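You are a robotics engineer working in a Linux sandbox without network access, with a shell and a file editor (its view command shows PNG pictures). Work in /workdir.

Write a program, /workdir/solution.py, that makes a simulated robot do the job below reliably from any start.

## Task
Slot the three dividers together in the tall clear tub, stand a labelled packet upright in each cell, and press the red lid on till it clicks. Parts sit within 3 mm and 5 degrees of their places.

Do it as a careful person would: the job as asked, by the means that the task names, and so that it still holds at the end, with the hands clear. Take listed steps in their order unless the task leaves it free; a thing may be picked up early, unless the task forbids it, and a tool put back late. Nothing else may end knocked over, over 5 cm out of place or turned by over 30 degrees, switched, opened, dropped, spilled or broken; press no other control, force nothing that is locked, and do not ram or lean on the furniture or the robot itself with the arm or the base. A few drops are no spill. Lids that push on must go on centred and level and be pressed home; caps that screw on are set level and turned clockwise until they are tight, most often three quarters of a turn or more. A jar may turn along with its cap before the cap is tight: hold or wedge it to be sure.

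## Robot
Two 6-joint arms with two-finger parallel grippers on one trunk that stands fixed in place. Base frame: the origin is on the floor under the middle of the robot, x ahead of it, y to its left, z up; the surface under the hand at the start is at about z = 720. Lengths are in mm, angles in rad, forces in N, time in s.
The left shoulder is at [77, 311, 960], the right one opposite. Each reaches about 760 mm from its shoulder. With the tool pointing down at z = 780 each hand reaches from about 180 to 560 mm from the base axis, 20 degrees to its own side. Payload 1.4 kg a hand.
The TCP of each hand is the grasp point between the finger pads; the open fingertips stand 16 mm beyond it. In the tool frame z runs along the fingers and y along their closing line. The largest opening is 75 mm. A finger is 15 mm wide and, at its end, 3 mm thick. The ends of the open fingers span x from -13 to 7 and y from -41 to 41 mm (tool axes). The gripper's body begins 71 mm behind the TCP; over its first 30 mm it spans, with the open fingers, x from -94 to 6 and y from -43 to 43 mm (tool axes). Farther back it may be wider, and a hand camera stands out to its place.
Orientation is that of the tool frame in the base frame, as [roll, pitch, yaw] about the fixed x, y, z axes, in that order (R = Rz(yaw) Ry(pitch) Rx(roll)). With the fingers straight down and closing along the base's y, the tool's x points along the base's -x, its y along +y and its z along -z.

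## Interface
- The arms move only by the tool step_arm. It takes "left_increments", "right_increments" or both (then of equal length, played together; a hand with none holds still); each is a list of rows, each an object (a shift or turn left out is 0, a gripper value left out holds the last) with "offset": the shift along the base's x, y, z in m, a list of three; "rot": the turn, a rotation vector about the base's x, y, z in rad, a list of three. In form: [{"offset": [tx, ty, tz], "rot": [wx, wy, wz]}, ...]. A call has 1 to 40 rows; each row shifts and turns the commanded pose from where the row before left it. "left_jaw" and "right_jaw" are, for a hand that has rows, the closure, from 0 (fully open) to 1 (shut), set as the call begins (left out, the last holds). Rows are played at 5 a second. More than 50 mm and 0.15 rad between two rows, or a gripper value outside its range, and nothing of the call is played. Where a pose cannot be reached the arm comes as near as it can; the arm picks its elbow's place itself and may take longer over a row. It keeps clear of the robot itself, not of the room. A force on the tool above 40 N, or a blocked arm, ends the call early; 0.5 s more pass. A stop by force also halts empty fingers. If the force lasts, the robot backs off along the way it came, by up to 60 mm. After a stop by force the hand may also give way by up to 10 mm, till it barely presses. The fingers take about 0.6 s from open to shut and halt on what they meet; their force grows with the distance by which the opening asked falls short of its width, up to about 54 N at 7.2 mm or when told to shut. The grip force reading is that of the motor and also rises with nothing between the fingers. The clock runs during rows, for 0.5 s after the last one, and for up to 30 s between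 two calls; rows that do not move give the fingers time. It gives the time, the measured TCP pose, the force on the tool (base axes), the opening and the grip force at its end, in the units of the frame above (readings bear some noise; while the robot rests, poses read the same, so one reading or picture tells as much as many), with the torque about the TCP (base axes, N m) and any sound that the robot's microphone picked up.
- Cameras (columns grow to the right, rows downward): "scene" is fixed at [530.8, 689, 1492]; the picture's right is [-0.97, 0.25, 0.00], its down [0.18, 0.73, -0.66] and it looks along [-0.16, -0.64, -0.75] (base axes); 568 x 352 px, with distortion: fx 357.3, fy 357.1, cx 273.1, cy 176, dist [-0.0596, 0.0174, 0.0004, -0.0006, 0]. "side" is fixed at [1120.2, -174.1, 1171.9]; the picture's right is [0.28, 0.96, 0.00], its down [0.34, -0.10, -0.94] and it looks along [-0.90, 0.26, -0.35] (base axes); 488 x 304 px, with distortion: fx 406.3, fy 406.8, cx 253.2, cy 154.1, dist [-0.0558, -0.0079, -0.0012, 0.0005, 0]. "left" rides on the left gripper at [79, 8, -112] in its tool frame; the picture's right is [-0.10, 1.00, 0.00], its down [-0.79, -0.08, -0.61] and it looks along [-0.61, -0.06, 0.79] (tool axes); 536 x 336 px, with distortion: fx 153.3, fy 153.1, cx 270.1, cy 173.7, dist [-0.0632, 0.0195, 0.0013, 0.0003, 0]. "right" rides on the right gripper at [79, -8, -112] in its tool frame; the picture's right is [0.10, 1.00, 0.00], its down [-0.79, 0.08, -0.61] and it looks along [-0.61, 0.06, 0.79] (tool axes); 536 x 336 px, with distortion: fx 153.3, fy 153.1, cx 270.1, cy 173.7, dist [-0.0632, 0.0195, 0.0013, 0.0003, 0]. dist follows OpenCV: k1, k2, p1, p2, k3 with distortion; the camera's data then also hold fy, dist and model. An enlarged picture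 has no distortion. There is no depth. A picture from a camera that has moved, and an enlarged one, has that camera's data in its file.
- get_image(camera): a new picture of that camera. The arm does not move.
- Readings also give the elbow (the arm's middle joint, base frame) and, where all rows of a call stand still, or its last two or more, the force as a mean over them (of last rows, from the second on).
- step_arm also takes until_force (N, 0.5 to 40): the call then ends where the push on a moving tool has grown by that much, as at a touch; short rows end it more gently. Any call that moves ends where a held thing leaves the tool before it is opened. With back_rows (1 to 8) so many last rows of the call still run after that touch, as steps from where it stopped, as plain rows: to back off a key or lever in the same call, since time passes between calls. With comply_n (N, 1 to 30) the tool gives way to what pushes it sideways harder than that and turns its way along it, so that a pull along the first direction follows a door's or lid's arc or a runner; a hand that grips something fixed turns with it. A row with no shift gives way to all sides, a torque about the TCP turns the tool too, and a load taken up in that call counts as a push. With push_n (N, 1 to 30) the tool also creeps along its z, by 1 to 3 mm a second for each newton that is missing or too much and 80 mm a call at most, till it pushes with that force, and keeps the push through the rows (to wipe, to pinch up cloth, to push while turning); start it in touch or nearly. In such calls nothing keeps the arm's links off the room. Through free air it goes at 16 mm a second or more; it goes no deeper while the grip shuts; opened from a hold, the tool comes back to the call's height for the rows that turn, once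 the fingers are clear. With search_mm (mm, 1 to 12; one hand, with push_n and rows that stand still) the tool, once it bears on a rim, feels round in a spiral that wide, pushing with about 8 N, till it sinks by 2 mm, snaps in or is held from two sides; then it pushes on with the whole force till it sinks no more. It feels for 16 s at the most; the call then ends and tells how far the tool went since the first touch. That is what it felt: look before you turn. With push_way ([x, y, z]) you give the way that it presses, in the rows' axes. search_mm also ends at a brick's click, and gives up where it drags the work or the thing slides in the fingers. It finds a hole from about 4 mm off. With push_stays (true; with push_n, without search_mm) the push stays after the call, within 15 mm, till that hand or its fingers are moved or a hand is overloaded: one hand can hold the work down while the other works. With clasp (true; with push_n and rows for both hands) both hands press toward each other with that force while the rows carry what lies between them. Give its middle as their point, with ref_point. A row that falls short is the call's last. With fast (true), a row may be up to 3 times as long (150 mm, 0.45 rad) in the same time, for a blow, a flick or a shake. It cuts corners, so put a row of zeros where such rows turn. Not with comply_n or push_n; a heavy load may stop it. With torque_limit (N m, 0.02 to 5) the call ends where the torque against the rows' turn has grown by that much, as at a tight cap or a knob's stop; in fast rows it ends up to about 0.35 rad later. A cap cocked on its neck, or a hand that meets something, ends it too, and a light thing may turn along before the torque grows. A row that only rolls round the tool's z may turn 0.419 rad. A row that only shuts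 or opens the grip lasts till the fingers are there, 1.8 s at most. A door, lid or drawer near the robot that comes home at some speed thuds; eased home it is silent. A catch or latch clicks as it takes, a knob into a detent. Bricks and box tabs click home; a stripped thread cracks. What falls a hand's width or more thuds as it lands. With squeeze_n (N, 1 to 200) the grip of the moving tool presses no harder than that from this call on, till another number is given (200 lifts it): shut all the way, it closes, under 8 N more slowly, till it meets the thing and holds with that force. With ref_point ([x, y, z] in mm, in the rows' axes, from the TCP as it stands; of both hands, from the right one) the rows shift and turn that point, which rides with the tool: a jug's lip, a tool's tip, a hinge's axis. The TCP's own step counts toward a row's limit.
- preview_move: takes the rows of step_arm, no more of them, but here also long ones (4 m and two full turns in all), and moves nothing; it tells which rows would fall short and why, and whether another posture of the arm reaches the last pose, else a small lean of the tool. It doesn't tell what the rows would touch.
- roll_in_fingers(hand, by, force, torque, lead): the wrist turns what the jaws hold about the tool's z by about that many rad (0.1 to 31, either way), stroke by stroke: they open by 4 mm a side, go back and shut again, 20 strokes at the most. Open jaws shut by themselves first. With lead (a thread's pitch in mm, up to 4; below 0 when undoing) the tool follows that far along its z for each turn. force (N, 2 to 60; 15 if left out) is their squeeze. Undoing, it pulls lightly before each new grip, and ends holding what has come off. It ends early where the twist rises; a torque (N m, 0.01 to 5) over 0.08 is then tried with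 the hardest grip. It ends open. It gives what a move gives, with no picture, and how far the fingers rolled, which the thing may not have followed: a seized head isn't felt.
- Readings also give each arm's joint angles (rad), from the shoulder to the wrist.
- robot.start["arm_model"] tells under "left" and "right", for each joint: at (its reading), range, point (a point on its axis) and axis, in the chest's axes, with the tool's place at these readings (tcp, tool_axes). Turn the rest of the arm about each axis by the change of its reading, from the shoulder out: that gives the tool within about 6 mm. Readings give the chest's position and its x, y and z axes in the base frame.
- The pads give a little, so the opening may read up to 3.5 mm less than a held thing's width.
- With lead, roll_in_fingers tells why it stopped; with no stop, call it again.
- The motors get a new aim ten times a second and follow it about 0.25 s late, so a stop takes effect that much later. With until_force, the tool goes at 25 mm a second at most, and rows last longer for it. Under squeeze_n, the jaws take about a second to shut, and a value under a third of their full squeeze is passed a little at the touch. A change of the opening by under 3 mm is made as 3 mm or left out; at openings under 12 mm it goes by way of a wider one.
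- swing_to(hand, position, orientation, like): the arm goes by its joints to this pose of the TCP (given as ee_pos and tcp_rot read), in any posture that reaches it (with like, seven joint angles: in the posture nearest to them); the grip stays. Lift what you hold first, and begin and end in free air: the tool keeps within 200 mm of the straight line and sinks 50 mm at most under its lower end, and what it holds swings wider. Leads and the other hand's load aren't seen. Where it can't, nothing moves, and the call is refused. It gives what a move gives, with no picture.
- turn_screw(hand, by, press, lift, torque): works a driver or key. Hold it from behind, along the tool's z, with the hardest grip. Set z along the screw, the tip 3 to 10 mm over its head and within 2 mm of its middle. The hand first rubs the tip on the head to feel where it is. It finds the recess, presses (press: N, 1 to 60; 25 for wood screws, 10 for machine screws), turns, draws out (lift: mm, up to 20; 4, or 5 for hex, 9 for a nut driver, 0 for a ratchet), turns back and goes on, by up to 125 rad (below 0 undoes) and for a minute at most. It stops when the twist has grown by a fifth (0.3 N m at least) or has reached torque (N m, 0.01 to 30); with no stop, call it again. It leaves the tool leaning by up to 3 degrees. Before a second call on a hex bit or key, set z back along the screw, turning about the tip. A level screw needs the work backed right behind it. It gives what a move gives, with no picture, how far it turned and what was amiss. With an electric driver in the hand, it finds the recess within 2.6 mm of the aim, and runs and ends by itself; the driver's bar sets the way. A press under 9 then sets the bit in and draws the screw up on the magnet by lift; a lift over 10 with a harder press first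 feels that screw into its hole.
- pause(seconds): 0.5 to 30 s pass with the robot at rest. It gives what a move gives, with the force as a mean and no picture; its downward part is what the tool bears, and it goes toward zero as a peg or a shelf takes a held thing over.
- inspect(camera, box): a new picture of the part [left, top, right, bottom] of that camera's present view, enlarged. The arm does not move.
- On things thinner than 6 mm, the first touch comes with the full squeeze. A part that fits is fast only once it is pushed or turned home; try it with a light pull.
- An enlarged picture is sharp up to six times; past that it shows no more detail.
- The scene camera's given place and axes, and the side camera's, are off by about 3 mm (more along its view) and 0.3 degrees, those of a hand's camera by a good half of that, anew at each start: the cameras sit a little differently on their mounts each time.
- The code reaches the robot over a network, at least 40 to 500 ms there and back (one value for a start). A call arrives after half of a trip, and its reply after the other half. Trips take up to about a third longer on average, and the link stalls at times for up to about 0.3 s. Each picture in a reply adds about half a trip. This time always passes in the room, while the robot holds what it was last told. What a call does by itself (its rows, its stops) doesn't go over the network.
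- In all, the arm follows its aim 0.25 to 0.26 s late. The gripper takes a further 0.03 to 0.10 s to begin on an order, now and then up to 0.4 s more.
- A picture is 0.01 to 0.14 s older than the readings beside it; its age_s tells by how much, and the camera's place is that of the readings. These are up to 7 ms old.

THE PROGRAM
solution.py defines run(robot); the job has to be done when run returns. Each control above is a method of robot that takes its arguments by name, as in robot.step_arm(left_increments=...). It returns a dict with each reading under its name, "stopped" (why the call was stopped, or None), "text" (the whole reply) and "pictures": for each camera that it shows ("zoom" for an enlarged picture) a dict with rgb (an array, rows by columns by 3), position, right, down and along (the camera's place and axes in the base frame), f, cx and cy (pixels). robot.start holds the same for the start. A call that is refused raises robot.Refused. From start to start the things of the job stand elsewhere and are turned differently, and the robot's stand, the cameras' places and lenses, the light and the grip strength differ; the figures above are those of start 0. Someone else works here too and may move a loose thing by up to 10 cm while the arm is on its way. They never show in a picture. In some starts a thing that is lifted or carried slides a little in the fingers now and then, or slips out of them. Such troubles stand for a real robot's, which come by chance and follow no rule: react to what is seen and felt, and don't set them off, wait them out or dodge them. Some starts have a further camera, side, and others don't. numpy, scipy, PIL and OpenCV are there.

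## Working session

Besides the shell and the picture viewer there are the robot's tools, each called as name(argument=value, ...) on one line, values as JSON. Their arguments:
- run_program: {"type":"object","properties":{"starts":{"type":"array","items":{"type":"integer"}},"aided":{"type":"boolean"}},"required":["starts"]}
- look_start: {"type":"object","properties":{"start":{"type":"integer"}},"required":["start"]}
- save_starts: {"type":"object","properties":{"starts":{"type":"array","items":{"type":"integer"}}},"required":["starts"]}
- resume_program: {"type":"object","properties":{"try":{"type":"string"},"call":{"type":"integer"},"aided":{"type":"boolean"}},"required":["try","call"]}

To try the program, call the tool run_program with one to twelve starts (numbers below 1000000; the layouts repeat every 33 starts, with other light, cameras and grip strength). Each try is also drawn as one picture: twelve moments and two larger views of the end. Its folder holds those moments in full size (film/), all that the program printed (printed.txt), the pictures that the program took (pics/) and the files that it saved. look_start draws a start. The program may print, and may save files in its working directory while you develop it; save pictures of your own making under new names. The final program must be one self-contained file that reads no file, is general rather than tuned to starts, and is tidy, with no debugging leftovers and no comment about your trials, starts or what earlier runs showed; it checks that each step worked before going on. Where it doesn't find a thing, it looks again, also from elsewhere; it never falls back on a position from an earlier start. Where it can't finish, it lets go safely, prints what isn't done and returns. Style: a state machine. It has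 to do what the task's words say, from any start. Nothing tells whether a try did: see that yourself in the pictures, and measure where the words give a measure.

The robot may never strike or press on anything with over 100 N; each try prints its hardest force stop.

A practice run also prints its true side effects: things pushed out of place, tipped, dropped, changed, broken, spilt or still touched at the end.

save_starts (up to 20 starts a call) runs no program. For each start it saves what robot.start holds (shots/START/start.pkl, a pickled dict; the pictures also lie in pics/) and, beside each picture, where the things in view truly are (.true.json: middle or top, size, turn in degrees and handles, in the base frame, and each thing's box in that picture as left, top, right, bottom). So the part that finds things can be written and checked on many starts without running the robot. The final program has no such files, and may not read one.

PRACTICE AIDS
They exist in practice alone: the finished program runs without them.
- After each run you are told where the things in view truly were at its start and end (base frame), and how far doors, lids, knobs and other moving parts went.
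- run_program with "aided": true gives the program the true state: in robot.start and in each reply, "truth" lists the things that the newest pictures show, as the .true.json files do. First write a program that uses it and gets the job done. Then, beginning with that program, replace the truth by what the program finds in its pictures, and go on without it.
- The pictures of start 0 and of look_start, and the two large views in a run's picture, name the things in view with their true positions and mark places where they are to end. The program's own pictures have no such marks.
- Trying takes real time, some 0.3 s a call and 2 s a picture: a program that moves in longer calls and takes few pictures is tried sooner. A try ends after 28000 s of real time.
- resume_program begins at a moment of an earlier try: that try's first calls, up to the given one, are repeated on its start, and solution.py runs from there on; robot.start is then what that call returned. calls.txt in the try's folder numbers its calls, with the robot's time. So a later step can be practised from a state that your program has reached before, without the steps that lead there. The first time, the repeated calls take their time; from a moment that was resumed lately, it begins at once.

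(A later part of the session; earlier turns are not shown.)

```bash
cd /workdir && sed -n '/APPROACH c492/,/PRESS/p' runs/023_start38/full.txt | sed -n '/INSERT/,$p' | cut -c1-130;  sed -n '/APPROACH c705/,/PRESS/p' runs/023_start47/full.txt | sed -n '/INSERT/,$p' | grep -v look | cut -c1-130; sed -n '/APPROACH c498/,/PRESS/p' runs/024_start44/full.txt | sed -n '/INSERT/,$p' | grep -v look | cut -c1-130
```

```text
INSERT c519 838s
       lower 20: 3.1 -3.8 in 0
       settle 3.1 -3.8 -> 1.6 -0.0 in 1
  look 117 c523 0.6s lid 0.90 (s0.86/55 r0.89/63 l0.87/65)  | tub 0.78 (s0.71/115 r0.80/168 l0.81/52) 
       misfit [-0.1  0.1 -0.   1.1  0.1 18.5] gap 13.3 F [-0.7, 1.4, -3.4] slid [-0.5  0.1 -0.   0.1  0.  -0.8]
       lower 13: 1.6 -0.1 in 1
       settle 1.6 -0.1 -> 0.8 -0.7 in 1
  look 118 c528 0.6s lid 0.92 (s0.86/55 r0.90/64 l0.91/65)  | tub 0.78 (s0.70/111 r0.80/161 l0.81/49) 
       misfit [-0.1 -0.   0.1 -0.3 -0.9 12.4] gap 13.3 F [2.9, -2.6, -0.3] slid [-0.6  0.1 -0.   0.1  0.  -0.2]
       lower -3: 0.9 0.7 in 1
  look 119 c532 0.6s lid 0.92 (s0.85/55 r0.90/66 l0.90/66)  | tub 0.79 (s0.69/100 r0.81/151 l0.82/46) 
       misfit [ 0.2 -0.  -0.1  0.  -0.2  1.2] gap 13.3 F [3.9, -4.0, 6.5] slid [-0.6  0.1 -0.   0.1  0.   0. ]
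RELEASE c532 856s
WITHDRAW c532 856s
CHECK c535 860s
  look 120 c538 0.6s lid 0.92 (s0.87/59 r0.90/69 l0.91/70)  | tub 0.78 (s0.69/101 r0.81/151 l0.82/36) 
       misfit [ 0.1  0.  -0.   0.1 -0.2  1.7] gap 74.9 F [-1.8, 1.5, -3.4] slid 
CHOOSE c538 863s
PRESS c538 863s
INSERT c731 1104s
       lower 20: 1.7 -4.2 in 0
       settle 1.7 -4.2 -> 1.9 -1.9 in 2
       misfit [ 0.7  0.3 -0.1 -0.8  2.4 16.3] gap 13.3 F [-1.5, -0.7, -3.6] slid [-0.1  0.   0.2  1.7 -0.1  0.3]
       lower 13: 2.6 3.5 in 1
       settle 2.6 3.5 -> 0.5 0.4 in 5
       misfit [ 0.3 -0.1  0.1  0.1  0.4 12.8] gap 13.3 F [-3.6, 0.0, -1.4] slid [-0.1  0.   0.2  1.7 -0.1  0.4]
       lower -3: 0.7 0.9 in 1
       misfit [ 0.2 -0.   0.   0.1 -0.3  1.2] gap 13.3 F [5.4, -0.2, 6.1] slid [-0.1  0.   0.2  1.7 -0.1  0.5]
RELEASE c749 1123s
WITHDRAW c749 1123s
CHECK c752 1127s
       misfit [ 0.   0.  -0.   0.  -0.2  1.6] gap 75.1 F [-0.3, 0.5, -3.1] slid 
CHOOSE c755 1129s
PRESS c755 1129s
INSERT c524 739s
       lower 20: 4.4 -3.9 in 0
       settle 4.4 -3.9 -> 0.5 -0.8 in 3
       misfit [-0.4 -0.1 -0.  -0.4 -0.9 17.5] gap 13.3 F [1.1, -1.0, -1.4] slid [ 0.1  0.2  0.   0.2  0.1 -0.5]
       lower 13: 1.4 3.4 in 1
       settle 1.4 3.4 -> 0.8 -0.4 in 2
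       misfit [-0.1 -0.1 -0.1  0.5  0.5 11.6] gap 13.3 F [4.0, -2.5, -2.9] slid [ 0.   0.2  0.   0.2  0.1 -0.5]
       misfit [0.9 0.2 0.1 0.4 3.1 8. ] gap 13.4 F [0.0, 0.7, 7.9] slid [-0.  -0.4  0.   1.   0.2  1.5]
       lower -3: 3.3 9.3 in 2 BLOCKED
LIFT c541 762s
       misfit [ 0.6 -0.4  0.   2.   1.3 17. ] gap 13.4 F [-1.2, 1.0, -4.2] slid [-0.1  0.   0.1 -0.5  0.2 -1.7]
CARRY c545 766s
       misfit [ 0.4  0.   0.1  0.2  0.9 25.3] gap 13.4 F [-3.6, 1.2, 0.7] slid [-0.2 -0.3  0.2  0.8  0.3  0.8]
INSERT c550 772s
       lower 20: 0.8 -5.9 in 1
       settle 0.8 -5.9 -> 1.5 1.3 in 3
       misfit [ 0.   0.2  0.3  0.   1.2 19.2] gap 13.4 F [3.9, -2.5, 0.2] slid [-0.3 -0.4  0.2 -0.1  0.4 -1.1]
       lower 13: 1.9 3.8 in 1
       settle 1.9 3.8 -> 0.7 1.8 in 1
       misfit [ 0.1  0.2 -0.  -0.4  1.  15.5] gap 13.4 F [-2.0, 0.8, 2.2] slid [-0.5 -0.5  0.4  0.4  0.4 -0.3]
       lower -3: 0.9 1.3 in 1
       misfit [ 0.1 -0.1  0.1  0.1  0.3  1. ] gap 13.3 F [6.1, -2.0, 7.1] slid [-0.5 -0.5  0.4  0.3  0.3 -0.2]
RELEASE c566 793s
WITHDRAW c566 793s
CHECK c569 797s
       misfit [-0.  -0.   0.  -0.1 -0.1  1.4] gap 75.0 F [-8.0, 3.3, -1.7] slid 
CHOOSE c572 799s
PRESS c572 799s
```

```bash
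cd /workdir && ls && wc -l src/*.py && cat build.sh && cat src/h_job.py
```

```text
build.sh
cal2.pkl
cut.py
dev
drift.py
ed.py
full.txt
gauge.py
lags.pkl
lay.png
lay.py
moved.py
mv.py
o1.txt
o2.txt
old
pics
pk.npy
plot.py
runs
shots
show.py
slides.py
solution.py
src
start0
summ.py
t1.py
t10.py
t11.py
t12.py
t2.py
t3.py
t3_1.txt
t3_2.txt
t4.py
t5.py
t6.py
t7.py
t8.py
t9.py
tile.py
truth.py
v.png
var
   74 src/a_base.py
  159 src/b_shapes.py
  299 src/c_vision.py
   85 src/d_kin.py
  185 src/e_arm.py
  196 src/f_world.py
  204 src/g_plan.py
  383 src/h_job.py
 1585 total
#!/bin/bash
cd /workdir
if [ "$1" = final ]; then cat src/*.py > solution.py; else cat src/*.py dev/dbg.py dev/hook.py $1 > solution.py; fi
python3 -c "import ast;ast.parse(open('solution.py').read())" && wc -l solution.py


# ---------------------------------------------------------------- the job

# The heights over its place at which a thing halts on its way down, and how nearly it is aimed there (0: not at all).
HALTS = {SHORT: {106: 2, 84: 1, 64: 0, -3: 0}, LONG: {106: 2, 84: 1, 64: 0, 52: 0, -3: 0},
         PACKET: {105: 2, 74: 1.5, 52: 0, 2: 1}, LID: {20: 2, 13: 1, -3: 0}}
PLAIN_HALTS = {25: 1.5, -3: 0}
EMPTY = 0.8


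class GiveUp(Exception):
    """The job cannot be finished."""


class TubMoved(Exception):
    """The tub is not where it was."""


class Job:
    """The state machine: each state is a method that returns the next state."""

    def __init__(self, robot):
        self.world = World(robot)
        self.plan = self.origin = self.failure = None
        self.tries, self.weighed = Counter(), False

    def attempt(self, verb, thing, most):
        self.tries[verb, thing] += 1
        if self.tries[verb, thing] > most:
            raise GiveUp(f"could not {verb} the {thing.shape.name}")

    def clicked(self):
        return any(word in arm.sounds for arm in self.world.arms for word in ("snap", "click"))

    # ---- moving

    def held(self, arm):
        return next((thing for thing in self.world.others() if thing.parent is arm), None)

    def load(self, arm):
        """The corners of what the arm holds, foot first, or its fingertips, in the tool frame."""
        thing = self.held(arm)
        return apply(thing.local, sorted(thing.shape.bulk.points, key=lambda corner: corner[2])) if thing else TIPS

    def foot(self, arm):
        return self.load(arm)[:4]

    def floor(self, arm):
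        """The height at which the arm's load clears everything on the table."""
        return CARRY + (0 if self.held(arm) else 35 if self.world.lid.parent else 10)

    def raised(self, arm, tool):
        return shift(z=max(0, self.floor(arm) - apply(tool, self.load(arm))[:, 2].min())) @ tool

    def rise(self, arm):
        if (self.raised(arm, arm.T) - arm.T)[2, 3] > 3:
            arm.slide(self.raised(arm, arm.T), self.foot(arm))

    def go(self, arm, tool):
        self.rise(arm)
        arm.travel(arm.eased(self.raised(arm, tool), self.foot(arm)), self.load(arm), self.floor(arm))

    def park(self, but=None):
        """Takes the arms out of the way, to where their cameras overlook the bench, and lets them go slack."""
        for arm in self.world.arms:
            if arm is not but and norm((arm.T - arm.post)[:3, 3]) + 100 * norm(twist(inv(arm.T) @ arm.post)[:3]) > 60:
                self.go(arm, arm.post)
                arm.play([arm.q])
                if arm.gap < 70 and not self.held(arm):
                    arm.jaws(75)

    def peer(self, arm, target, swerve=0.0, roll=0.0):
        """Points the hand at a place from above."""
        out = target - arm.link.base
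        bearing = math.atan2(out[1], out[0]) + swerve
        at = apply(upright(*arm.link.base[:2], TABLE + 220, bearing), (np.clip(norm(out[:2]) - 50, 270, 440), 0, 0))
        lean = np.cross((0, 0, -1), target - at) / norm(target - at)
        tool = pose(rot(lean * min(1, 0.6 / norm(lean))), at) @ turn(z=bearing + roll) @ DOWN
        if arm.room(self.raised(arm, tool)).min() > 0.03:
            self.park(but=arm)
            self.go(arm, tool)

    def goal(self, height=0.0):
        """The tool pose that holds the thing that high over its place."""
        _, thing, _, _, _, parent, target = self.plan
        return shift(z=height) @ (parent.T @ target if parent else target) @ inv(thing.local)

    def miss(self, height):
        return self.plan.arm.miss(self.goal(max(height, 0)), self.foot(self.plan.arm))

    def in_reach(self):
        arm = self.plan.arm
        over = arm.eased(self.raised(arm, self.goal()), self.foot(arm))
        return arm.room(np.array([over, self.goal()])).min() > -0.03

    def lower(self, height):
        """Lets the thing down to that height over its place; tells whether nothing held it up."""
        arm = self.plan.arm
        for beyond in 0, 5:
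            if self.miss(height)[1] > 4:
                arm.slide(self.goal(height - beyond), self.foot(arm), 6, 24)
        if self.miss(height)[1] > 5:
            self.watch()
        return self.miss(height)[1] <= 5

    def align(self, height, within):
        """Aims the thing at its place by sight, from that height; tells whether it is all the way down there."""
        arm = self.plan.arm
        for _ in range(4):
            if within:
                arm.settle(self.goal(height), self.foot(arm), within, 4 if height > 15 else 2.5)
            seen = self.watch() or height < 10
            if seen and (self.miss(height)[0] < 1.6 * within or not within):
                break
        return seen and self.miss(height)[1] < 6

    def turn_back(self):
        self.plan = self.plan._replace(parent=self.origin[0], target=self.origin[1])

    # ---- looking

    def find(self, things, near=None):
        """Searches near a place, then the whole bench, then each part of it from close by."""
        world = self.world
        nearby = [] if near is None else [(near[0] - 157, near[0] + 157, near[1] - 157, near[1] + 157)]
        for thing in things:
            for member in [thing] + world.inside(thing):
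                member.found = False
        if nearby and world.seek(things, nearby):
            return
        self.park()
        if world.seek(things, BENCH):
            return
        for region in nearby + BENCH:
            middle = np.r_[np.reshape(region, (2, 2)).mean(1), TABLE]
            self.peer(min(world.arms, key=lambda arm: norm(arm.link.base - middle)), middle)
            if world.seek(things, [region]):
                return
        raise GiveUp(f"could not find the {things[0].shape.name}")

    def stayed(self, thing):
        """Measures a thing anew, searching if need be; tells whether it is still where the plan has it."""
        before = thing.corners()
        if self.world.look([thing]):
            self.find([thing.parent or thing], before.mean(0))
            return False
        return norm(thing.corners() - before).max() < 10

    def watch(self):
        """Measures the held thing, and the tub if it goes there; tells whether the thing was seen."""
        world, (_, thing, arm, _, _, parent, _) = self.world, self.plan
        if arm.gap < EMPTY:
            raise Stopped
        missing = world.look([thing, parent] if parent is world.tub else [thing])
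        if parent in missing:
            raise TubMoved
        return not missing

    # ---- states

    def survey(self):
        """Finds the things of the job."""
        world = self.world
        self.park()
        scene, kinds = world.cameras[0], ([world.rest], [world.lid], world.packets, [world.tub])
        for things in kinds[:3]:
            world.seek(things, BENCH, [scene])
        for camera in world.cameras[1:] if world.others() else ():
            world.look(world.others(world.rest), [scene, camera])
        for things in kinds:
            if not all(thing.found for thing in things):
                self.find([thing for thing in things if not thing.found])
        world.mark_area()
        return self.calibrate

    def calibrate(self):
        """Learns each arm's errors by looking at the tub from several postures."""
        world = self.world
        for arm, camera in zip(world.arms, world.cameras[1:]):
            for swerve, roll in (0, 0), (0.25, 1.2), (-0.25, 0), (0.1, -1.2):
                self.peer(arm, apply(world.tub.T, (0, 0, 50)), swerve, roll)
                if world.tub in world.look([world.tub, *world.dividers], [world.cameras[0], camera]):
                    self.find([world.tub], world.tub.T[:3, 3])
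        return self.choose

    def choose(self):
        """Plans the next move: the parts in their order, after moving the tub if its cells are hard to reach."""
        world = self.world
        shape = next(filter(world.loose, SEATS), None)
        if not shape:
            return self.finish if self.clicked() else self.press
        self.plan = (not self.weighed and plan_restanding(world)) or plan_seating(world, shape) or plan_restanding(world)
        if not self.plan:
            raise GiveUp(f"could not reach to put the {shape.name} in its place")
        return self.approach

    def approach(self):
        """Brings the open hand just over the thing, looking on the way."""
        _, thing, arm, approach, *_ = self.plan
        self.attempt("pick up", thing, 9)
        self.park(but=arm)
        arm.jaws(opening_for(thing))
        self.go(arm, thing.T @ approach)
        if not all(map(self.stayed, dict.fromkeys([self.world.tub, thing]))):
            return self.choose
        arm.slide(shift(z=30) @ thing.T @ approach)
        return self.grip if self.stayed(thing) else self.choose

    def grip(self):
        """Closes the fingers on the thing; the opening tells whether they have it."""
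        _, thing, arm, approach, grasp, *_ = self.plan
        way = HANDLING[thing.shape]
        arm.settle(shift(z=30) @ thing.T @ approach, TIPS, 1.5, 6)
        arm.slide(thing.T @ approach, stride=4)
        if arm.miss(thing.T @ approach, TIPS)[1] > 10:
            return self.withdraw
        arm.settle(thing.T @ approach, TIPS, 1.3, 2.5)
        grasp = shift(*((inv(thing.T) @ arm.T - grasp)[:3, 3] * (1, 0, 1))) @ grasp
        arm.jaws(0, way.squeeze)
        if not EMPTY < arm.gap < way.width + 4:
            return self.withdraw
        self.origin = thing.parent, thing.local
        self.weighed |= thing.shape is not PACKET
        thing.put(inv(grasp), doubt((0.4, 1, 0.4, 1, 0.3, 1), grasp[:3, 3]), arm)
        for each in self.world.arms:
            each.sounds = ""
        return self.lift

    def lift(self):
        """Takes the thing straight up, and sees how it sits in the fingers."""
        self.rise(self.plan.arm)
        if self.plan.arm.gap < EMPTY:
            return self.retrieve
        self.world.look([self.plan.thing])
        return self.carry

    def carry(self):
        """Brings the thing over its place, or back if that is out of reach as it is held now."""
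        self.attempt("seat", self.plan.thing, 12)
        if not self.in_reach():
            self.turn_back()
        self.go(self.plan.arm, self.goal())
        self.watch()
        return self.insert if self.miss(0)[0] < 15 else self.carry

    def insert(self):
        """Lets the thing down by stages; where it catches, it is lifted for another try."""
        halts = HALTS[self.plan.thing.shape] if self.plan.parent is self.world.tub else PLAIN_HALTS
        for height, within in halts.items():
            if not (self.lower(height) and self.align(height, within)):
                return self.lift
        return self.release

    def release(self):
        """Hands the thing over to what it stands on."""
        _, thing, _, _, _, parent, target = self.plan
        local = inv(parent.T) @ thing.T if parent else thing.T
        level = upright(*local[:2, 3], target[2, 3], yaw_of(local))
        if not parent:
            thing.stand(level)
        elif thing.shape is LID:
            thing.put(local, doubt((2, 3)), parent)
        elif thing.shape is PACKET:
            thing.put(level, doubt((1.2, 0.4, 1.5, 1.5, 1.5, 0.5)), parent)
        else:
            thing.put(target, doubt((0.3, 0.4)), parent)
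        return self.withdraw

    def withdraw(self):
        """Opens the fingers and draws them straight up."""
        _, thing, arm, *_ = self.plan
        arm.jaws(min(75, max(arm.gap, opening_for(thing))))
        self.rise(arm)
        arm.jaws(75)
        return self.finish if self.failure else self.check

    def check(self):
        """Looks whether the thing sits in a seat; if not, it is still loose and is taken up again."""
        world, thing = self.world, self.plan.thing
        missing = world.look([thing, world.tub] if thing.parent is world.tub else [thing])
        if thing.parent in missing:
            raise TubMoved
        if missing:
            return self.retrieve
        thing.seat = thing.seating() if thing.parent is world.tub else None
        return self.choose

    def retrieve(self):
        """Finds a thing that got away, from other viewpoints: where it last stood or was bound, else anywhere."""
        world, (_, thing, arm, _, _, parent, target) = self.world, self.plan
        self.attempt("keep track of", thing, 4)
        last, places = thing.T[:3, 3], [self.origin if self.held(arm) else (thing.parent, thing.local), (parent, target)]
        thing.found, thing.seat = False, None
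        self.rise(arm)
        arm.jaws(75)
        for holder, local in places:
            thing.put(local, doubt((2, 2.5)), holder)
            for roll in 0, 1.2, -1.2:
                self.peer(arm, thing.corners().mean(0), 0, roll)
                if not world.look([thing], enough=CLEARLY_SEEN):
                    thing.found, thing.seat = True, thing.seating() if holder is world.tub else None
                    return self.choose
        if thing in world.dividers:
            raise GiveUp(f"lost the {thing.shape.name}")
        self.find([thing], last)
        return self.choose

    def follow_tub(self):
        """Draws the hand clear and finds where the tub has gone."""
        world = self.world
        self.attempt("keep track of", world.tub, 8)
        self.rise(self.plan.arm)
        if world.look([world.tub]):
            self.find([world.tub], world.tub.T[:3, 3])
            self.park(but=self.plan.arm)
        return self.lift if self.held(self.plan.arm) else self.check

    def recover(self):
        """After a move that ended early: goes on from what is in the hand."""
        self.attempt("move freely at", self.world.tub, 12)
        if not self.plan:
            return self.survey
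        return self.lift if self.held(self.plan.arm) else self.withdraw

    def press(self):
        """Pushes the lid down on both sides of its handle, harder each time, till it clicks."""
        world, lid = self.world, self.world.lid
        self.attempt("press home", lid, 4)
        self.plan = plan_pressing(world)
        if not self.plan:
            raise GiveUp("could not reach to press the lid")
        arm, grasp = self.plan.arm, self.plan.grasp
        self.park(but=arm)
        arm.jaws(PRESSING.opening)
        self.go(arm, lid.T @ grasp)
        if not self.stayed(lid):
            return self.check
        arm.slide(shift(z=28) @ lid.T @ grasp)
        arm.settle(shift(z=28) @ lid.T @ grasp, TIPS, 2.0)
        arm.slide(lid.T @ grasp, stride=6)
        for force in 20, 27, 32:
            if not self.clicked():
                arm.bear_down(force)
        return self.withdraw

    def abandon(self):
        """Sets what is still held down where it came from."""
        if not (self.plan and self.held(self.plan.arm)):
            return self.finish
        self.turn_back()
        self.park(but=self.plan.arm)
        self.go(self.plan.arm, self.goal())
        if self.lower(25) and self.align(25, 1.5):
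            self.lower(-3)
        return self.release

    def finish(self):
        """Takes the hands clear."""
        self.park()
        return None

    def report(self):
        left = Counter(part.shape.name for part in self.world.parts if part.seat is None)
        undone = [f"{name} not in place ({count})" for name, count in left.items()]
        undone += [] if self.clicked() else ["lid not clicked home"]
        print(f"Not finished: {self.failure}. Still open: {', '.join(undone)}." if undone else
              "Done: three dividers and six packets are in the tub, and the lid has clicked home.")


def run(robot):
    job = Job(robot)
    state = job.survey
    endings = iter([job.abandon, job.abandon, job.finish, None])
    while state:
        try:
            state = state()
        except (Stopped, TubMoved, GiveUp, robot.Refused) as trouble:
            if job.failure or not isinstance(trouble, (Stopped, TubMoved)):
                job.failure, state = job.failure or str(trouble), next(endings)
            else:
                state = job.recover if isinstance(trouble, Stopped) else job.follow_tub
    job.report()
```

```bash
cd /workdir && cat src/e_arm.py && cat ed.py
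```

```text
# ---------------------------------------------------------------- moving a soft arm

class Stopped(Exception):
    """A move ended early."""


class Arm:
    """One arm, and the frame of its tool as it truly stands.

    The readings are off by the base's place, joint offsets, the wrist's sag, the first joint's slack and a
    rest that changes with posture; the belief learns these from the hand's camera. Each joint is aimed ahead of its
    goal by what its friction holds it back.
    """

    REST_DOUBT = np.diag(np.square([0.1, 0.06, 0.06, 0.12, 0.12, 0.12])) * DEG ** 2
    LEADS = np.array([[-6.5, -28, -19, -14, -11, -9], [6.5, 22, 13, 11.5, 11, 9]]) * 1e-3
    STIFFNESS = np.repeat([80e3, 12e3], 3)

    def __init__(self, robot, side, belief, both):
        self.robot, self.side, self.belief, self.both = robot, side, belief, both
        self.link = Linkage(robot.start["arm_model"][side], np.round(robot.start["chest position"]))
        self.parent = Frame(belief, np.eye(4), (0, 0))
        self.parent.loosen(doubt((1, 1, 0, 10, 10, 6), self.link.base))
        fixed = belief.extend(np.diag(np.square([0.6, 0.5, 0.6, 2.5, 2.5, 2.5, 0.1, 0.1, 0.04])) * DEG ** 2)
        belief.mean[fixed][6:] = np.array([0.54, 0.56, -0.19]) * DEG
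        self.rest = belief.extend(self.REST_DOUBT)
        self.span = slice(fixed.start, self.rest.stop)
        self.slack, self.gap, self.reply, self.known = 0.0, 75.0, robot.start, (None,)
        self.command, self.learnt, self.sounds = read_pose(robot.start, side), np.zeros((2, 6)), ""
        out = np.sign(self.link.base[1])
        self.post = shift(290, 360 * out, 1020) @ turn(z=-60 * DEG * out) @ turn(y=-30 * DEG) @ DOWN
        for x, y, z in (400, 80, 800), (450, 280, 780), (300, 280, 950):
            self.q = self.link.inverse(shift(x, y * out, z) @ DOWN)
            belief.confine(motion(self, self.T)[3:], (4, 5, 3))
        self.q = self.link.inverse(self.command)

    def joints(self, tools):
        return self.link.inverse(inv(self.parent.T) @ tools)

    def tool(self, q):
        return self.parent.T @ self.link.forward(q)[0]

    def room(self, tools):
        """How far each joint is from its nearer end at these poses, both truly and as it is read."""
        q = np.array([self.link.inverse(tools) - (0, 0, 0.12, 0, 0, 0), self.joints(tools) - self.error(self.q)])
        return np.minimum(q - self.link.low, self.link.high - q).min(0)

    def error_terms(self, q, slack):
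        T, axes, points = self.link.forward(q)
        terms = np.c_[np.eye(6), np.zeros((6, 3)), np.eye(6)]
        terms[[3, 4], [6, 7]] = -0.012 * np.cross(axes[3:5], apply(T, HAND_MIDDLE) - points[3:5])[:, 2]
        terms[0, 8] = slack
        return terms

    def error(self, q, slack=0.0):
        return self.error_terms(q, slack) @ self.belief.mean[self.span]

    def angles(self):
        return self.q + self.error(self.q, self.slack)

    def posture(self):
        """The believed pose of the tool, the basis of its errors, and the places of the joints."""
        errors = self.belief.mean[self.span]
        key = self.q.tobytes(), errors.tobytes()
        if key != self.known[0]:
            terms = self.error_terms(self.q, self.slack)
            T, axes, points = self.link.forward(self.q + terms @ errors)
            twists = np.c_[axes @ T[:3, :3], np.cross(axes, T[:3, 3] - points) @ T[:3, :3]]
            self.known = key, T, twists.T @ terms, points
        return self.known[1:]

    @property
    def T(self):
        return self.parent.T @ self.posture()[0]

    @property
    def basis(self):
        return self.posture()[1]

    def limbs(self):
        joints, cube = apply(self.parent.T, self.posture()[2]), np.array(list(product((-36, 36), repeat=3)))
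        motor = joints[4] + 70 * np.sign(joints[4] - self.link.base) * np.abs(self.link.forward(self.q)[1][4])
        return [Solid(np.r_[a + cube, b + cube]) for a, b in zip(joints[:5], [*joints[1:5], motor])]

    def note(self, reply):
        """Takes in new readings; an idle arm creeps, too."""
        q = (self.link.inverse(read_pose(reply, self.side)) + np.array(reply[self.side + "_joint angles"])[JOINTS]) / 2
        keep = math.exp(-0.02 - norm(q - self.q) / 0.5)
        self.belief.fade(self.rest, keep, (1 - keep ** 2) * self.REST_DOUBT)
        self.learnt = math.sqrt(keep) * self.learnt.clip(-0.02, 0.02)
        self.slack, self.q = float(np.clip(self.slack + (q - self.q)[0] / 0.0035, -1, 1)), q
        self.reply, self.gap = reply, reply[self.side + "_finger_gap"]

    def call(self, rows, **options):
        reply = self.robot.step_arm(**{self.side + "_increments": rows}, **options)
        self.sounds += reply.get("heard", "")
        for arm in self.both:
            arm.note(reply)
        if reply["stopped"]:
            self.command = read_pose(reply, self.side)
            raise Stopped

    def play(self, aims):
        """Sends joint aims as rows of tool steps, rounded as the robot takes them."""
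        rows = []
        for aim in aims:
            for T in line(self.command, self.link.forward(aim)[0], 45, 0.14):
                R, p = self.command[:3, :3], self.command[:3, 3]
                offset, swing = np.round([(T[:3, 3] - p) / 1000, rotvec(T[:3, :3] @ R.T)], 4)
                self.command = pose(rot(swing) @ R, p + 1000 * offset)
                rows.append({"offset": offset.tolist(), "rot": swing.tolist()})
        for first in range(0, len(rows), 40):
            self.call(rows[first:first + 40])

    def leads(self, q):
        """How far ahead each joint must be aimed to go back and forth; the shoulder's friction grows with reach."""
        lever = norm((apply(self.link.forward(q)[0], HAND_MIDDLE) - self.link.base)[:2])
        return self.LEADS * (1, (lever + 50) / 500, 1, 1, 1, 1) + self.learnt

    def follow(self, goals, learn=0.0):
        """Leads the joints through true angles; in free air it may learn from what they miss the last by."""
        ways = np.diff([self.angles(), *goals], axis=0)
        ways = np.sign(ways) * (np.abs(ways) * len(goals) > 0.001)
        readings = [goal - self.error(goal, way[0] or self.slack) for goal, way in zip(goals, ways)]
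        readings = np.clip(readings, self.link.low, self.link.high - 0.02)
        aims = [q + (self.leads(q) * [1 - way, 1 + way]).mean(0) for q, way in zip([self.q, *readings], [ways[0], *ways])]
        self.play(aims + aims[-1:] * 2)
        short = (readings[-1] - self.q).clip(-0.01, 0.01)
        self.learnt += learn * short * (0.75 * np.abs(ways[-1]) + np.outer((-0.25, 0.25), ways[-1]))

    def eased(self, tool, points):
        """A tool pose, leaning about points (tool frame) where the elbow or the wrist would be near its end."""
        leans = np.array([self.link.leaned(tool, apply(tool, points).mean(0), a) for a in np.linspace(0, MOST_EASE, 29)])
        return leans[self.room(leans)[:, 2:4].min(1).clip(None, 0.04).argmax()]

    def slide(self, tool, points=TIPS, stride=10, gently=0):
        """Goes in a straight line, the first mm of it gently: the wrist trails the more, the faster it goes."""
        poses = line(self.T, tool, 2, 0.01)
        self.follow([self.joints(self.eased(T, points)) for k, T in enumerate(poses)
                     if 2 * k < gently or (len(poses) - 1 - k) % (stride // 2) == 0])

    def travel(self, tool, load, floor):
        """Swings to a pose, with the hand and the load's corners (tool frame) kept above floor."""
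        corners = np.concatenate([load] + [solid.points for solid in gripper(round(self.gap))])
        start, end = self.angles(), self.joints(tool)
        steps, path = 2 + int(np.abs(end - start) @ (1.5, 1.5, 1, 1, 1, 0.7) / 0.14), []
        for k in range(1, steps):
            q = start + (end - start) * (k - 0.5) / (steps - 1)
            while apply(self.tool(q), corners)[:, 2].min() < floor + min(22, 10 * k, 10 * (steps - k)):
                q[1] -= 0.005
            path.append(q)
        self.follow(path + [end], learn=0.15)

    def miss(self, tool, points):
        """How far points (tool frame) are at most from where the pose would put them: sideways and upward."""
        apart = apply(self.T, points) - apply(self.eased(tool, points), points)
        return norm(apart[:, :2]).max(), apart[:, 2].max()

    def settle(self, tool, points, within=1.0, leeway=4.0):
        """Nudges as few joints as will bring points (tool frame) over their places, at about their height."""
        goal = self.joints(self.eased(tool, points))
        for _ in range(5):
            aside, above = self.miss(tool, points)
            if aside < within and abs(above) < leeway:
                break
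            T, axes, centres = self.link.forward(self.angles())
            J = np.c_[70 * axes, np.cross(axes, apply(T, points).mean(0) - centres) * (1, 1, within / leeway)].T
            wanted = J @ (goal - self.angles())
            steps = np.linalg.pinv(J * np.array(list(product((0, 1), repeat=6)))[1:, None]) @ wanted
            scatter = (np.abs(steps) > 1e-9) * (0.0012 + 0.1 * np.abs(steps)) * norm(J.T)
            self.follow([self.angles() + steps[np.hypot(norm(steps @ J.T - wanted), norm(scatter)).argmin()]], learn=0.5)

    def bear_down(self, force):
        """Winds up the joints' springs till the fingertips push straight down that hard, and unwinds them."""
        T, axes, centres = self.link.forward(self.angles())
        bends = -force * np.cross(axes, apply(T, TIPS.mean(0)) - centres)[:, 2] / self.STIFFNESS
        bends += bends.clip(*self.leads(self.q))
        ramp = np.linspace(0, 1, 11)
        self.play(self.q + np.outer(np.r_[ramp, np.ones(6), ramp[::-1], 0], bends))

    def jaws(self, opening, squeeze=30):
        self.call([{"offset": [0, 0, 0]}] * (3 if opening else 7),
                  **{self.side + "_jaw": 1 - opening / 75}, squeeze_n=squeeze)
def edit(f,*pairs):
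    s=open('/workdir/'+f).read()
    for p in pairs:
        if len(p)==2:
            assert p[0] in s,('missing',f,p[0]);s=s.replace(*p)
        else:
            a=s.index(p[0]);b=s.index(p[1],a) if p[1] else len(s);s=s[:a]+p[2]+s[b:]
    open('/workdir/'+f,'w').write(s)
```

```bash
cd /workdir && cat src/a_base.py src/b_shapes.py src/d_kin.py
```

```text
import math
from collections import Counter, namedtuple
from functools import lru_cache
from itertools import product

import cv2
import numpy as np
from scipy.linalg import block_diag
from scipy.optimize import linear_sum_assignment
from scipy.spatial import ConvexHull
from scipy.spatial.transform import Rotation

# ---------------------------------------------------------------- rigid motions (mm, rad)

DEG = math.pi / 180


def rot(vector):
    return cv2.Rodrigues(np.array(vector, float))[0]


def rotvec(R):
    return Rotation.from_matrix(R).as_rotvec()


def pose(R, p):
    T = np.eye(4)
    T[:3, :3], T[:3, 3] = R, p
    return T


def shift(x=0.0, y=0.0, z=0.0):
    return pose(np.eye(3), (x, y, z))


def turn(x=0.0, y=0.0, z=0.0):
    return pose(rot((x, y, z)), (0, 0, 0))


def inv(T):
    return pose(T[:3, :3].T, -T[:3, :3].T @ T[:3, 3])


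def apply(T, points):
    return np.asarray(points, float) @ T[:3, :3].T + T[:3, 3]


def twist(T):
    return np.r_[rotvec(T[:3, :3]), T[:3, 3]]


def untwist(x):
    return pose(rot(x[:3]), x[3:])


def yaw_of(T):
    return math.atan2(T[1, 0], T[0, 0])


def tilt_of(T):
    return math.acos(np.clip(T[2, 2], -1, 1))


def upright(x, y, z, yaw):
    return shift(x, y, z) @ turn(z=yaw)


def norm(v):
    return np.linalg.norm(v, axis=-1)


def wrap(angle, period=2 * math.pi):
    return (angle + period / 2) % period - period / 2


# ---------------------------------------------------------------- shapes

class Solid:
    """A convex body, for sight lines and clearances."""

    def __init__(self, points):
        hull = ConvexHull(np.array(points, float))
        self.points = hull.points[hull.vertices]
        self.planes = np.unique(np.round(hull.equations, 5), axis=0)

    def gap(self, points):
        return (points @ self.planes[:, :3].T + self.planes[:, 3]).max(-1)


def hidden(solids, eye, points, margin):
    """Which points the solids, grown by margin, hide from the eye."""
    result = np.zeros(len(points), bool)
    for solid in solids:
        near = solid.planes[:, :3] @ eye + solid.planes[:, 3] - margin
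        rate = solid.planes[:, :3] @ (points - eye).T + 1e-9
        t = -near[:, None] / rate
        result |= np.where(rate < 0, t, 0).max(0).clip(0) < np.where(rate > 0, t, 1).min(0).clip(None, 1)
    return result


def box(x, y, z):
    return Solid(list(product(x, y, z)))


def loft(rings, step):
    """Edges of the body through rings of corners, each counter-clockwise as seen from the next.

    Each row is a short piece of edge: middle, half its run, and the normals of its two faces.
    """
    rings = np.array(rings, float)
    along = np.roll(rings, -1, 1) - rings
    sides = np.cross(along[:-1] + along[1:], np.diff(rings, axis=0))
    cap = np.cross(rings[0], np.roll(rings[0], -1, 0)).sum(0) * np.ones_like(rings[:1])
    faces = np.concatenate([-cap, sides, cap])
    faces /= norm(faces)[..., None]
    rows = []
    for k, i in product(range(len(rings)), range(rings.shape[1])):
        edges = [(along[k, i], faces[k, i], faces[k + 1, i])]
        if k + 1 < len(rings):
            run = rings[k + 1, i] - rings[k, i]
            if np.cross(faces[k + 1, i - 1], faces[k + 1, i]) @ run > 0:
                edges.append((run, faces[k + 1, i - 1], faces[k + 1, i]))
        for run, first, second in edges:
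            n = max(1, round(norm(run) / step))
            rows += [[rings[k, i] + run * (j + 0.5) / n, run / (2 * n), first, second] for j in range(n)]
    return np.array(rows)


def rounded(length, width, radius, z):
    angles = np.arange(4)[:, None] * math.pi / 2 + np.linspace(0, math.pi / 2, 4)
    signs = np.array([[1, 1], [-1, 1], [-1, -1], [1, -1]])
    return [(sx * (length / 2 - radius) + radius * math.cos(a), sy * (width / 2 - radius) + radius * math.sin(a), z)
            for (sx, sy), arc in zip(signs, angles) for a in arc]


def plate(outline, thickness, step):
    """Edges of an upright plate whose (x, z) outline runs counter-clockwise."""
    return loft([[(x, y, z) for x, z in outline] for y in (thickness / 2, -thickness / 2)], step)


def moved(T, edges):
    edges = edges @ T[:3, :3].T
    edges[:, 0] += T[:3, 3]
    return edges


def centred(length, width, top, bottom=0):
    return box((-length / 2, length / 2), (-width / 2, width / 2), (bottom, top))


def walls(length, width, top):
    """Points all over the upright sides of a box."""
    ring = [(x, s * width / 2) for s in (-1, 1) for x in np.linspace(-length / 2, length / 2, 2 + length // 6)]
    ring += [(s * length / 2, y) for s in (-1, 1) for y in np.linspace(-width / 2, width / 2, 2 + width // 6)[1:-1]]
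    return np.array([(x, y, z) for x, y in ring for z in np.arange(top, max(0, top - 60), -18)])


class Shape:
    """A part: its edges, the colour channel in which it outshines its ground, what it hides, and its skin.

    Its origin is the middle of its foot and x its length; half a turn about z leaves it the same.
    """

    def __init__(self, name, size, edges, channel, contrast, opaque, skin):
        self.name, (self.length, self.width, self.height) = name, size
        self.edges, self.channel, self.contrast = np.concatenate(edges), channel, contrast
        self.bulk, self.opaque, self.skin = centred(*size), opaque, np.concatenate(skin)


TABLE = 720
FLOOR, RIB_TOP, RIM, CHANNEL, REST_TOP = 4.3, 79, 99.7, 19.5, 29
HALF_TURNS = np.array([np.eye(4), turn(z=math.pi)])


def tub_shape():
    edges, ribs = [loft([rounded(142, 116, 5.7, 0), rounded(146, 120, 7.7, 3.7), rounded(146, 120, 7.7, RIM)], 7)], []
    section = [(2.3, FLOOR), (5.2, FLOOR), (5.2, RIB_TOP), (2.3, RIB_TOP - 5)]
    rib = plate(section, 5, 7)
    channels = [shift(y=54.5)] + [shift(67.5, y) @ turn(z=math.pi / 2) for y in (-CHANNEL, CHANNEL)]
    for side, channel, cheek in product(HALF_TURNS, channels, HALF_TURNS):
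        T = side @ channel @ cheek
        edges.append(moved(T, rib[rib[:, 0, 2] > FLOOR + 1]))
        ribs.append(Solid(apply(T, [(x, y, z) for x, z in section for y in (-2.5, 2.5)])))
    return Shape("tub", (146, 120, 100), edges, "pale", 8, ribs, [walls(142, 116, RIM)] + [r.points for r in ribs])


def divider_shape(name, length, lower_slots, upper_slots):
    def side(slots):
        notch = [(-4, 0), (-2.1, 3), (-2.1, 32), (2.1, 32), (2.1, 3), (4, 0)]
        return ([(3 - length / 2, 0)] + [(s + x, z) for s in slots for x, z in notch]
                + [(length / 2 - 3, 0), (length / 2, 3)])

    outline = side(lower_slots) + [(-x, 64 - z) for x, z in side(upper_slots)]
    return Shape(name, (length, 3, 64), [plate(outline, 3, 6)], "pale", 20,
                 [Solid([(x, y, z) for x, z in outline for y in (-1.5, 1.5)])], [walls(length, 3, 64)])


def packet_shape(fullness):
    corners = np.array([(-17.3, -9.5, 49.5), (17.3, -9.5, 49.5), (17.3, -2.7, 67.6), (-17.3, -2.7, 67.6)])
    label = loft(np.array([corners + (0, 0.02, 0), corners]) * (1, fullness, 1), 4)
    section = (9, 0), (12, 20), (11.5, 38), (9.5, 49.5), (1.1, 72)
    pouch = Solid([(x, s * y, z) for x in (-26, 26) for s in (-fullness, fullness) for y, z in section])
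    return Shape("packet", (58, 25, 88), [moved(T, label) for T in HALF_TURNS], "yellow", 25,
                 [pouch, centred(52, 1, 84, 50)], [walls(58, 3, 88), walls(58, 25, 50)])


def lid_shape():
    slab = [rounded(153.7, 127.7, 10.7, 0), rounded(153.7, 127.7, 10.7, 11), rounded(151.5, 125.5, 9.6, 12.1)]
    return Shape("lid", (154, 128, 32), [loft(slab, 7)], "red", 15,
                 [Solid(np.concatenate(slab)), centred(70, 14, 32)], [walls(154, 128, 12), walls(70, 14, 32)])


TUB, PACKET, PINCHED_PACKET, LID = tub_shape(), packet_shape(1), packet_shape(0.9), lid_shape()
SHORT = divider_shape("short divider", 112, [], [-CHANNEL, CHANNEL])
LONG = divider_shape("long divider", 138, [0], [])
RACKED = [(SHORT, shift(z=14)), (LONG, shift(0, -28, 14)), (LONG, shift(0, 28, 14))]
SEATS = {SHORT: [upright(0, 0, FLOOR, math.pi / 2)],
         LONG: [shift(0, y, FLOOR) for y in (-CHANNEL, CHANNEL)],
         PACKET: [shift(x, y, FLOOR) for x in (-35.75, 35.75) for y in (-39, 0, 39)],
         LID: [shift(z=RIM - 8.6)]}
PLAY = {SHORT: (4, 4, 4, 9, 2.7, 2.7), LONG: (4, 4, 4, 9, 2.7, 2.7),
        PACKET: (4, 4, 4, 2.1, 2.1, 2.7), LID: (1.5, 1.5, 2, 4, 4, 4)}


def rest_shape(dividers):
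    """The wooden rest, known by the dividers (shape, pose) that stand in it."""
    wood = [centred(110, 80, 14)] + [box((-50, 50), (y - 8.3, y + 8.3), (14, REST_TOP)) for y in (-28, 0, 28)]
    return Shape("divider rest", (138, 80, 78), [LONG.edges[:0]] + [moved(T, shape.edges) for shape, T in dividers],
                 "pale", 20, wood + [Solid(apply(T, shape.opaque[0].points)) for shape, T in dividers],
                 [walls(110, 80, REST_TOP)])


REST = rest_shape([])

# ---------------------------------------------------------------- arm geometry

JOINTS = [0, 1, 3, 4, 5, 6]
DOWN = pose(np.diag([-1.0, 1.0, -1.0]), (0, 0, 0))
TIPS = np.array([(-8.0, 0, 16), (7, 0, 16)])
HAND_MIDDLE = (-44, 0, -120)
MOST_EASE = 7 * DEG


class Linkage:
    """Forward and inverse kinematics of one arm, from the robot's own description."""

    def __init__(self, model, chest):
        self.zero = np.array(model["at"])[JOINTS]
        self.low, self.high = np.array(model["range"])[JOINTS].T
        self.points = p = np.array(model["point"])[JOINTS] + chest
        self.axes = np.array(model["axis"])[JOINTS]
        self.axes /= norm(self.axes)[:, None]
        self.tool = pose(Rotation.from_matrix(np.array(model["tool_axes"]).T).as_matrix(), model["tcp"] + chest)
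        self.sense = round(self.axes[0, 2])
        self.base = np.r_[p[0, :2], p[1, 2]]
        self.shoulder, self.upper, self.fore = norm(p[1] - self.base), norm(p[2] - p[1]), norm(p[3] - p[2])
        self.straight = self.zero[2] - math.acos((p[2] - p[1]) @ (p[3] - p[2]) / (self.upper * self.fore))
        wrist = p[4] + self.axes[4] * ((p[5] - p[4]) @ self.axes[4])
        self.neck, self.wrist = norm(wrist - p[3]), apply(inv(self.tool), wrist)
        self.low[2] = self.straight + 0.28

    def forward(self, q):
        """The tool's pose, and each joint's axis and a point on it."""
        T, axes, points = np.eye(4), [], []
        for axis, point, angle in zip(self.axes, self.points, q - self.zero):
            axes.append(T[:3, :3] @ axis)
            points.append(apply(T, point))
            R = rot(axis * angle)
            T = T @ pose(R, point - R @ point)
        return T @ self.tool, np.array(axes), np.array(points)

    def inverse(self, T):
        """Joint angles for poses (..., 4, 4); out of reach, the elbow comes out bent backward."""
        x, z = T[..., :3, 0], T[..., :3, 2]
        w = T[..., :3, :3] @ self.wrist + T[..., :3, 3] - self.base
        bearing = np.arctan2(w[..., 1], w[..., 0])
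        c, s = np.cos(bearing), np.sin(bearing)
        dip = np.arctan2(z[..., 0] * c + z[..., 1] * s, z[..., 2]) % (2 * math.pi)
        out, up = norm(w[..., :2]) - self.shoulder - self.neck * np.sin(dip), w[..., 2] - self.neck * np.cos(dip)
        cosine = (out ** 2 + up ** 2 - self.upper ** 2 - self.fore ** 2) / (2 * self.upper * self.fore)
        bend = np.arccos(np.clip(cosine, -1, 1))
        lift = np.arctan2(out, up) - np.arctan2(self.fore * np.sin(bend), self.upper + self.fore * np.cos(bend))
        elbow = bend + self.straight
        sway = math.pi / 2 - self.sense * np.arcsin(np.clip(z[..., 1] * c - z[..., 0] * s, -1, 1))
        inward = np.stack([c * np.cos(dip), s * np.cos(dip), -np.sin(dip)], -1)
        roll = self.sense * np.arctan2((np.cross(inward, x) * z).sum(-1), (inward * x).sum(-1))
        return np.stack([self.sense * bearing, lift, elbow - np.maximum(cosine - 1, 0), dip - lift - elbow,
                         sway, roll], -1)

    def leaned(self, tools, pivots, angle):
        """Tool poses tipped toward the shoulder about points below them, which shortens the reach."""
        out = pivots - self.base
        axis = np.stack([out[..., 1], -out[..., 0], 0 * out[..., 2]], -1) / norm(out[..., :2])[..., None]
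        T = np.tile(np.eye(4), axis.shape[:-1] + (1, 1))
        T[..., :3, :3] = Rotation.from_rotvec(angle * axis.reshape(-1, 3)).as_matrix().reshape(T[..., :3, :3].shape)
        T[..., :3, 3] = pivots - (T[..., :3, :3] @ pivots[..., None])[..., 0]
        return T @ tools


def read_pose(reply, side):
    return pose(Rotation.from_euler("xyz", reply[side + "_tcp_rot"]).as_matrix(), reply[side + "_ee_pos"])


def line(start, end, stride, swing):
    """Poses from start (left out) to end, at most stride mm and swing rad apart."""
    travel, angle = end[:3, 3] - start[:3, 3], rotvec(end[:3, :3] @ start[:3, :3].T)
    n = max(1, math.ceil(norm(travel) / stride), math.ceil(norm(angle) / swing))
    return np.array([pose(rot(angle * k / n) @ start[:3, :3], start[:3, 3] + travel * k / n) for k in range(1, n + 1)])


@lru_cache(None)
def gripper(opening):
    """The hand's solids in the tool frame; the last two are its camera and that camera's stalk."""
    sections = [(16, -8, 3), (0, -22, 7), (-22, -40, 13.5), (-36, -55, 20), (-48, -93, 25), (-58, -93, 25)]
    fingers = [Solid([(x, s * (opening / 2 + y), z) for z, back, thick in part for x in (back, 7) for y in (0, thick)])
               for s in (-1, 1) for part in (sections[:4], sections[3:])]
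    return fingers + [box((-94, 7), (-45, 45), (-85, -58)), box((-74, -14), (-30, 30), (-200, -85)),
                      box((-14, 80), (-14, 14), (-127, -117)), box((75, 103), (-22, 22), (-138, -106))]
```

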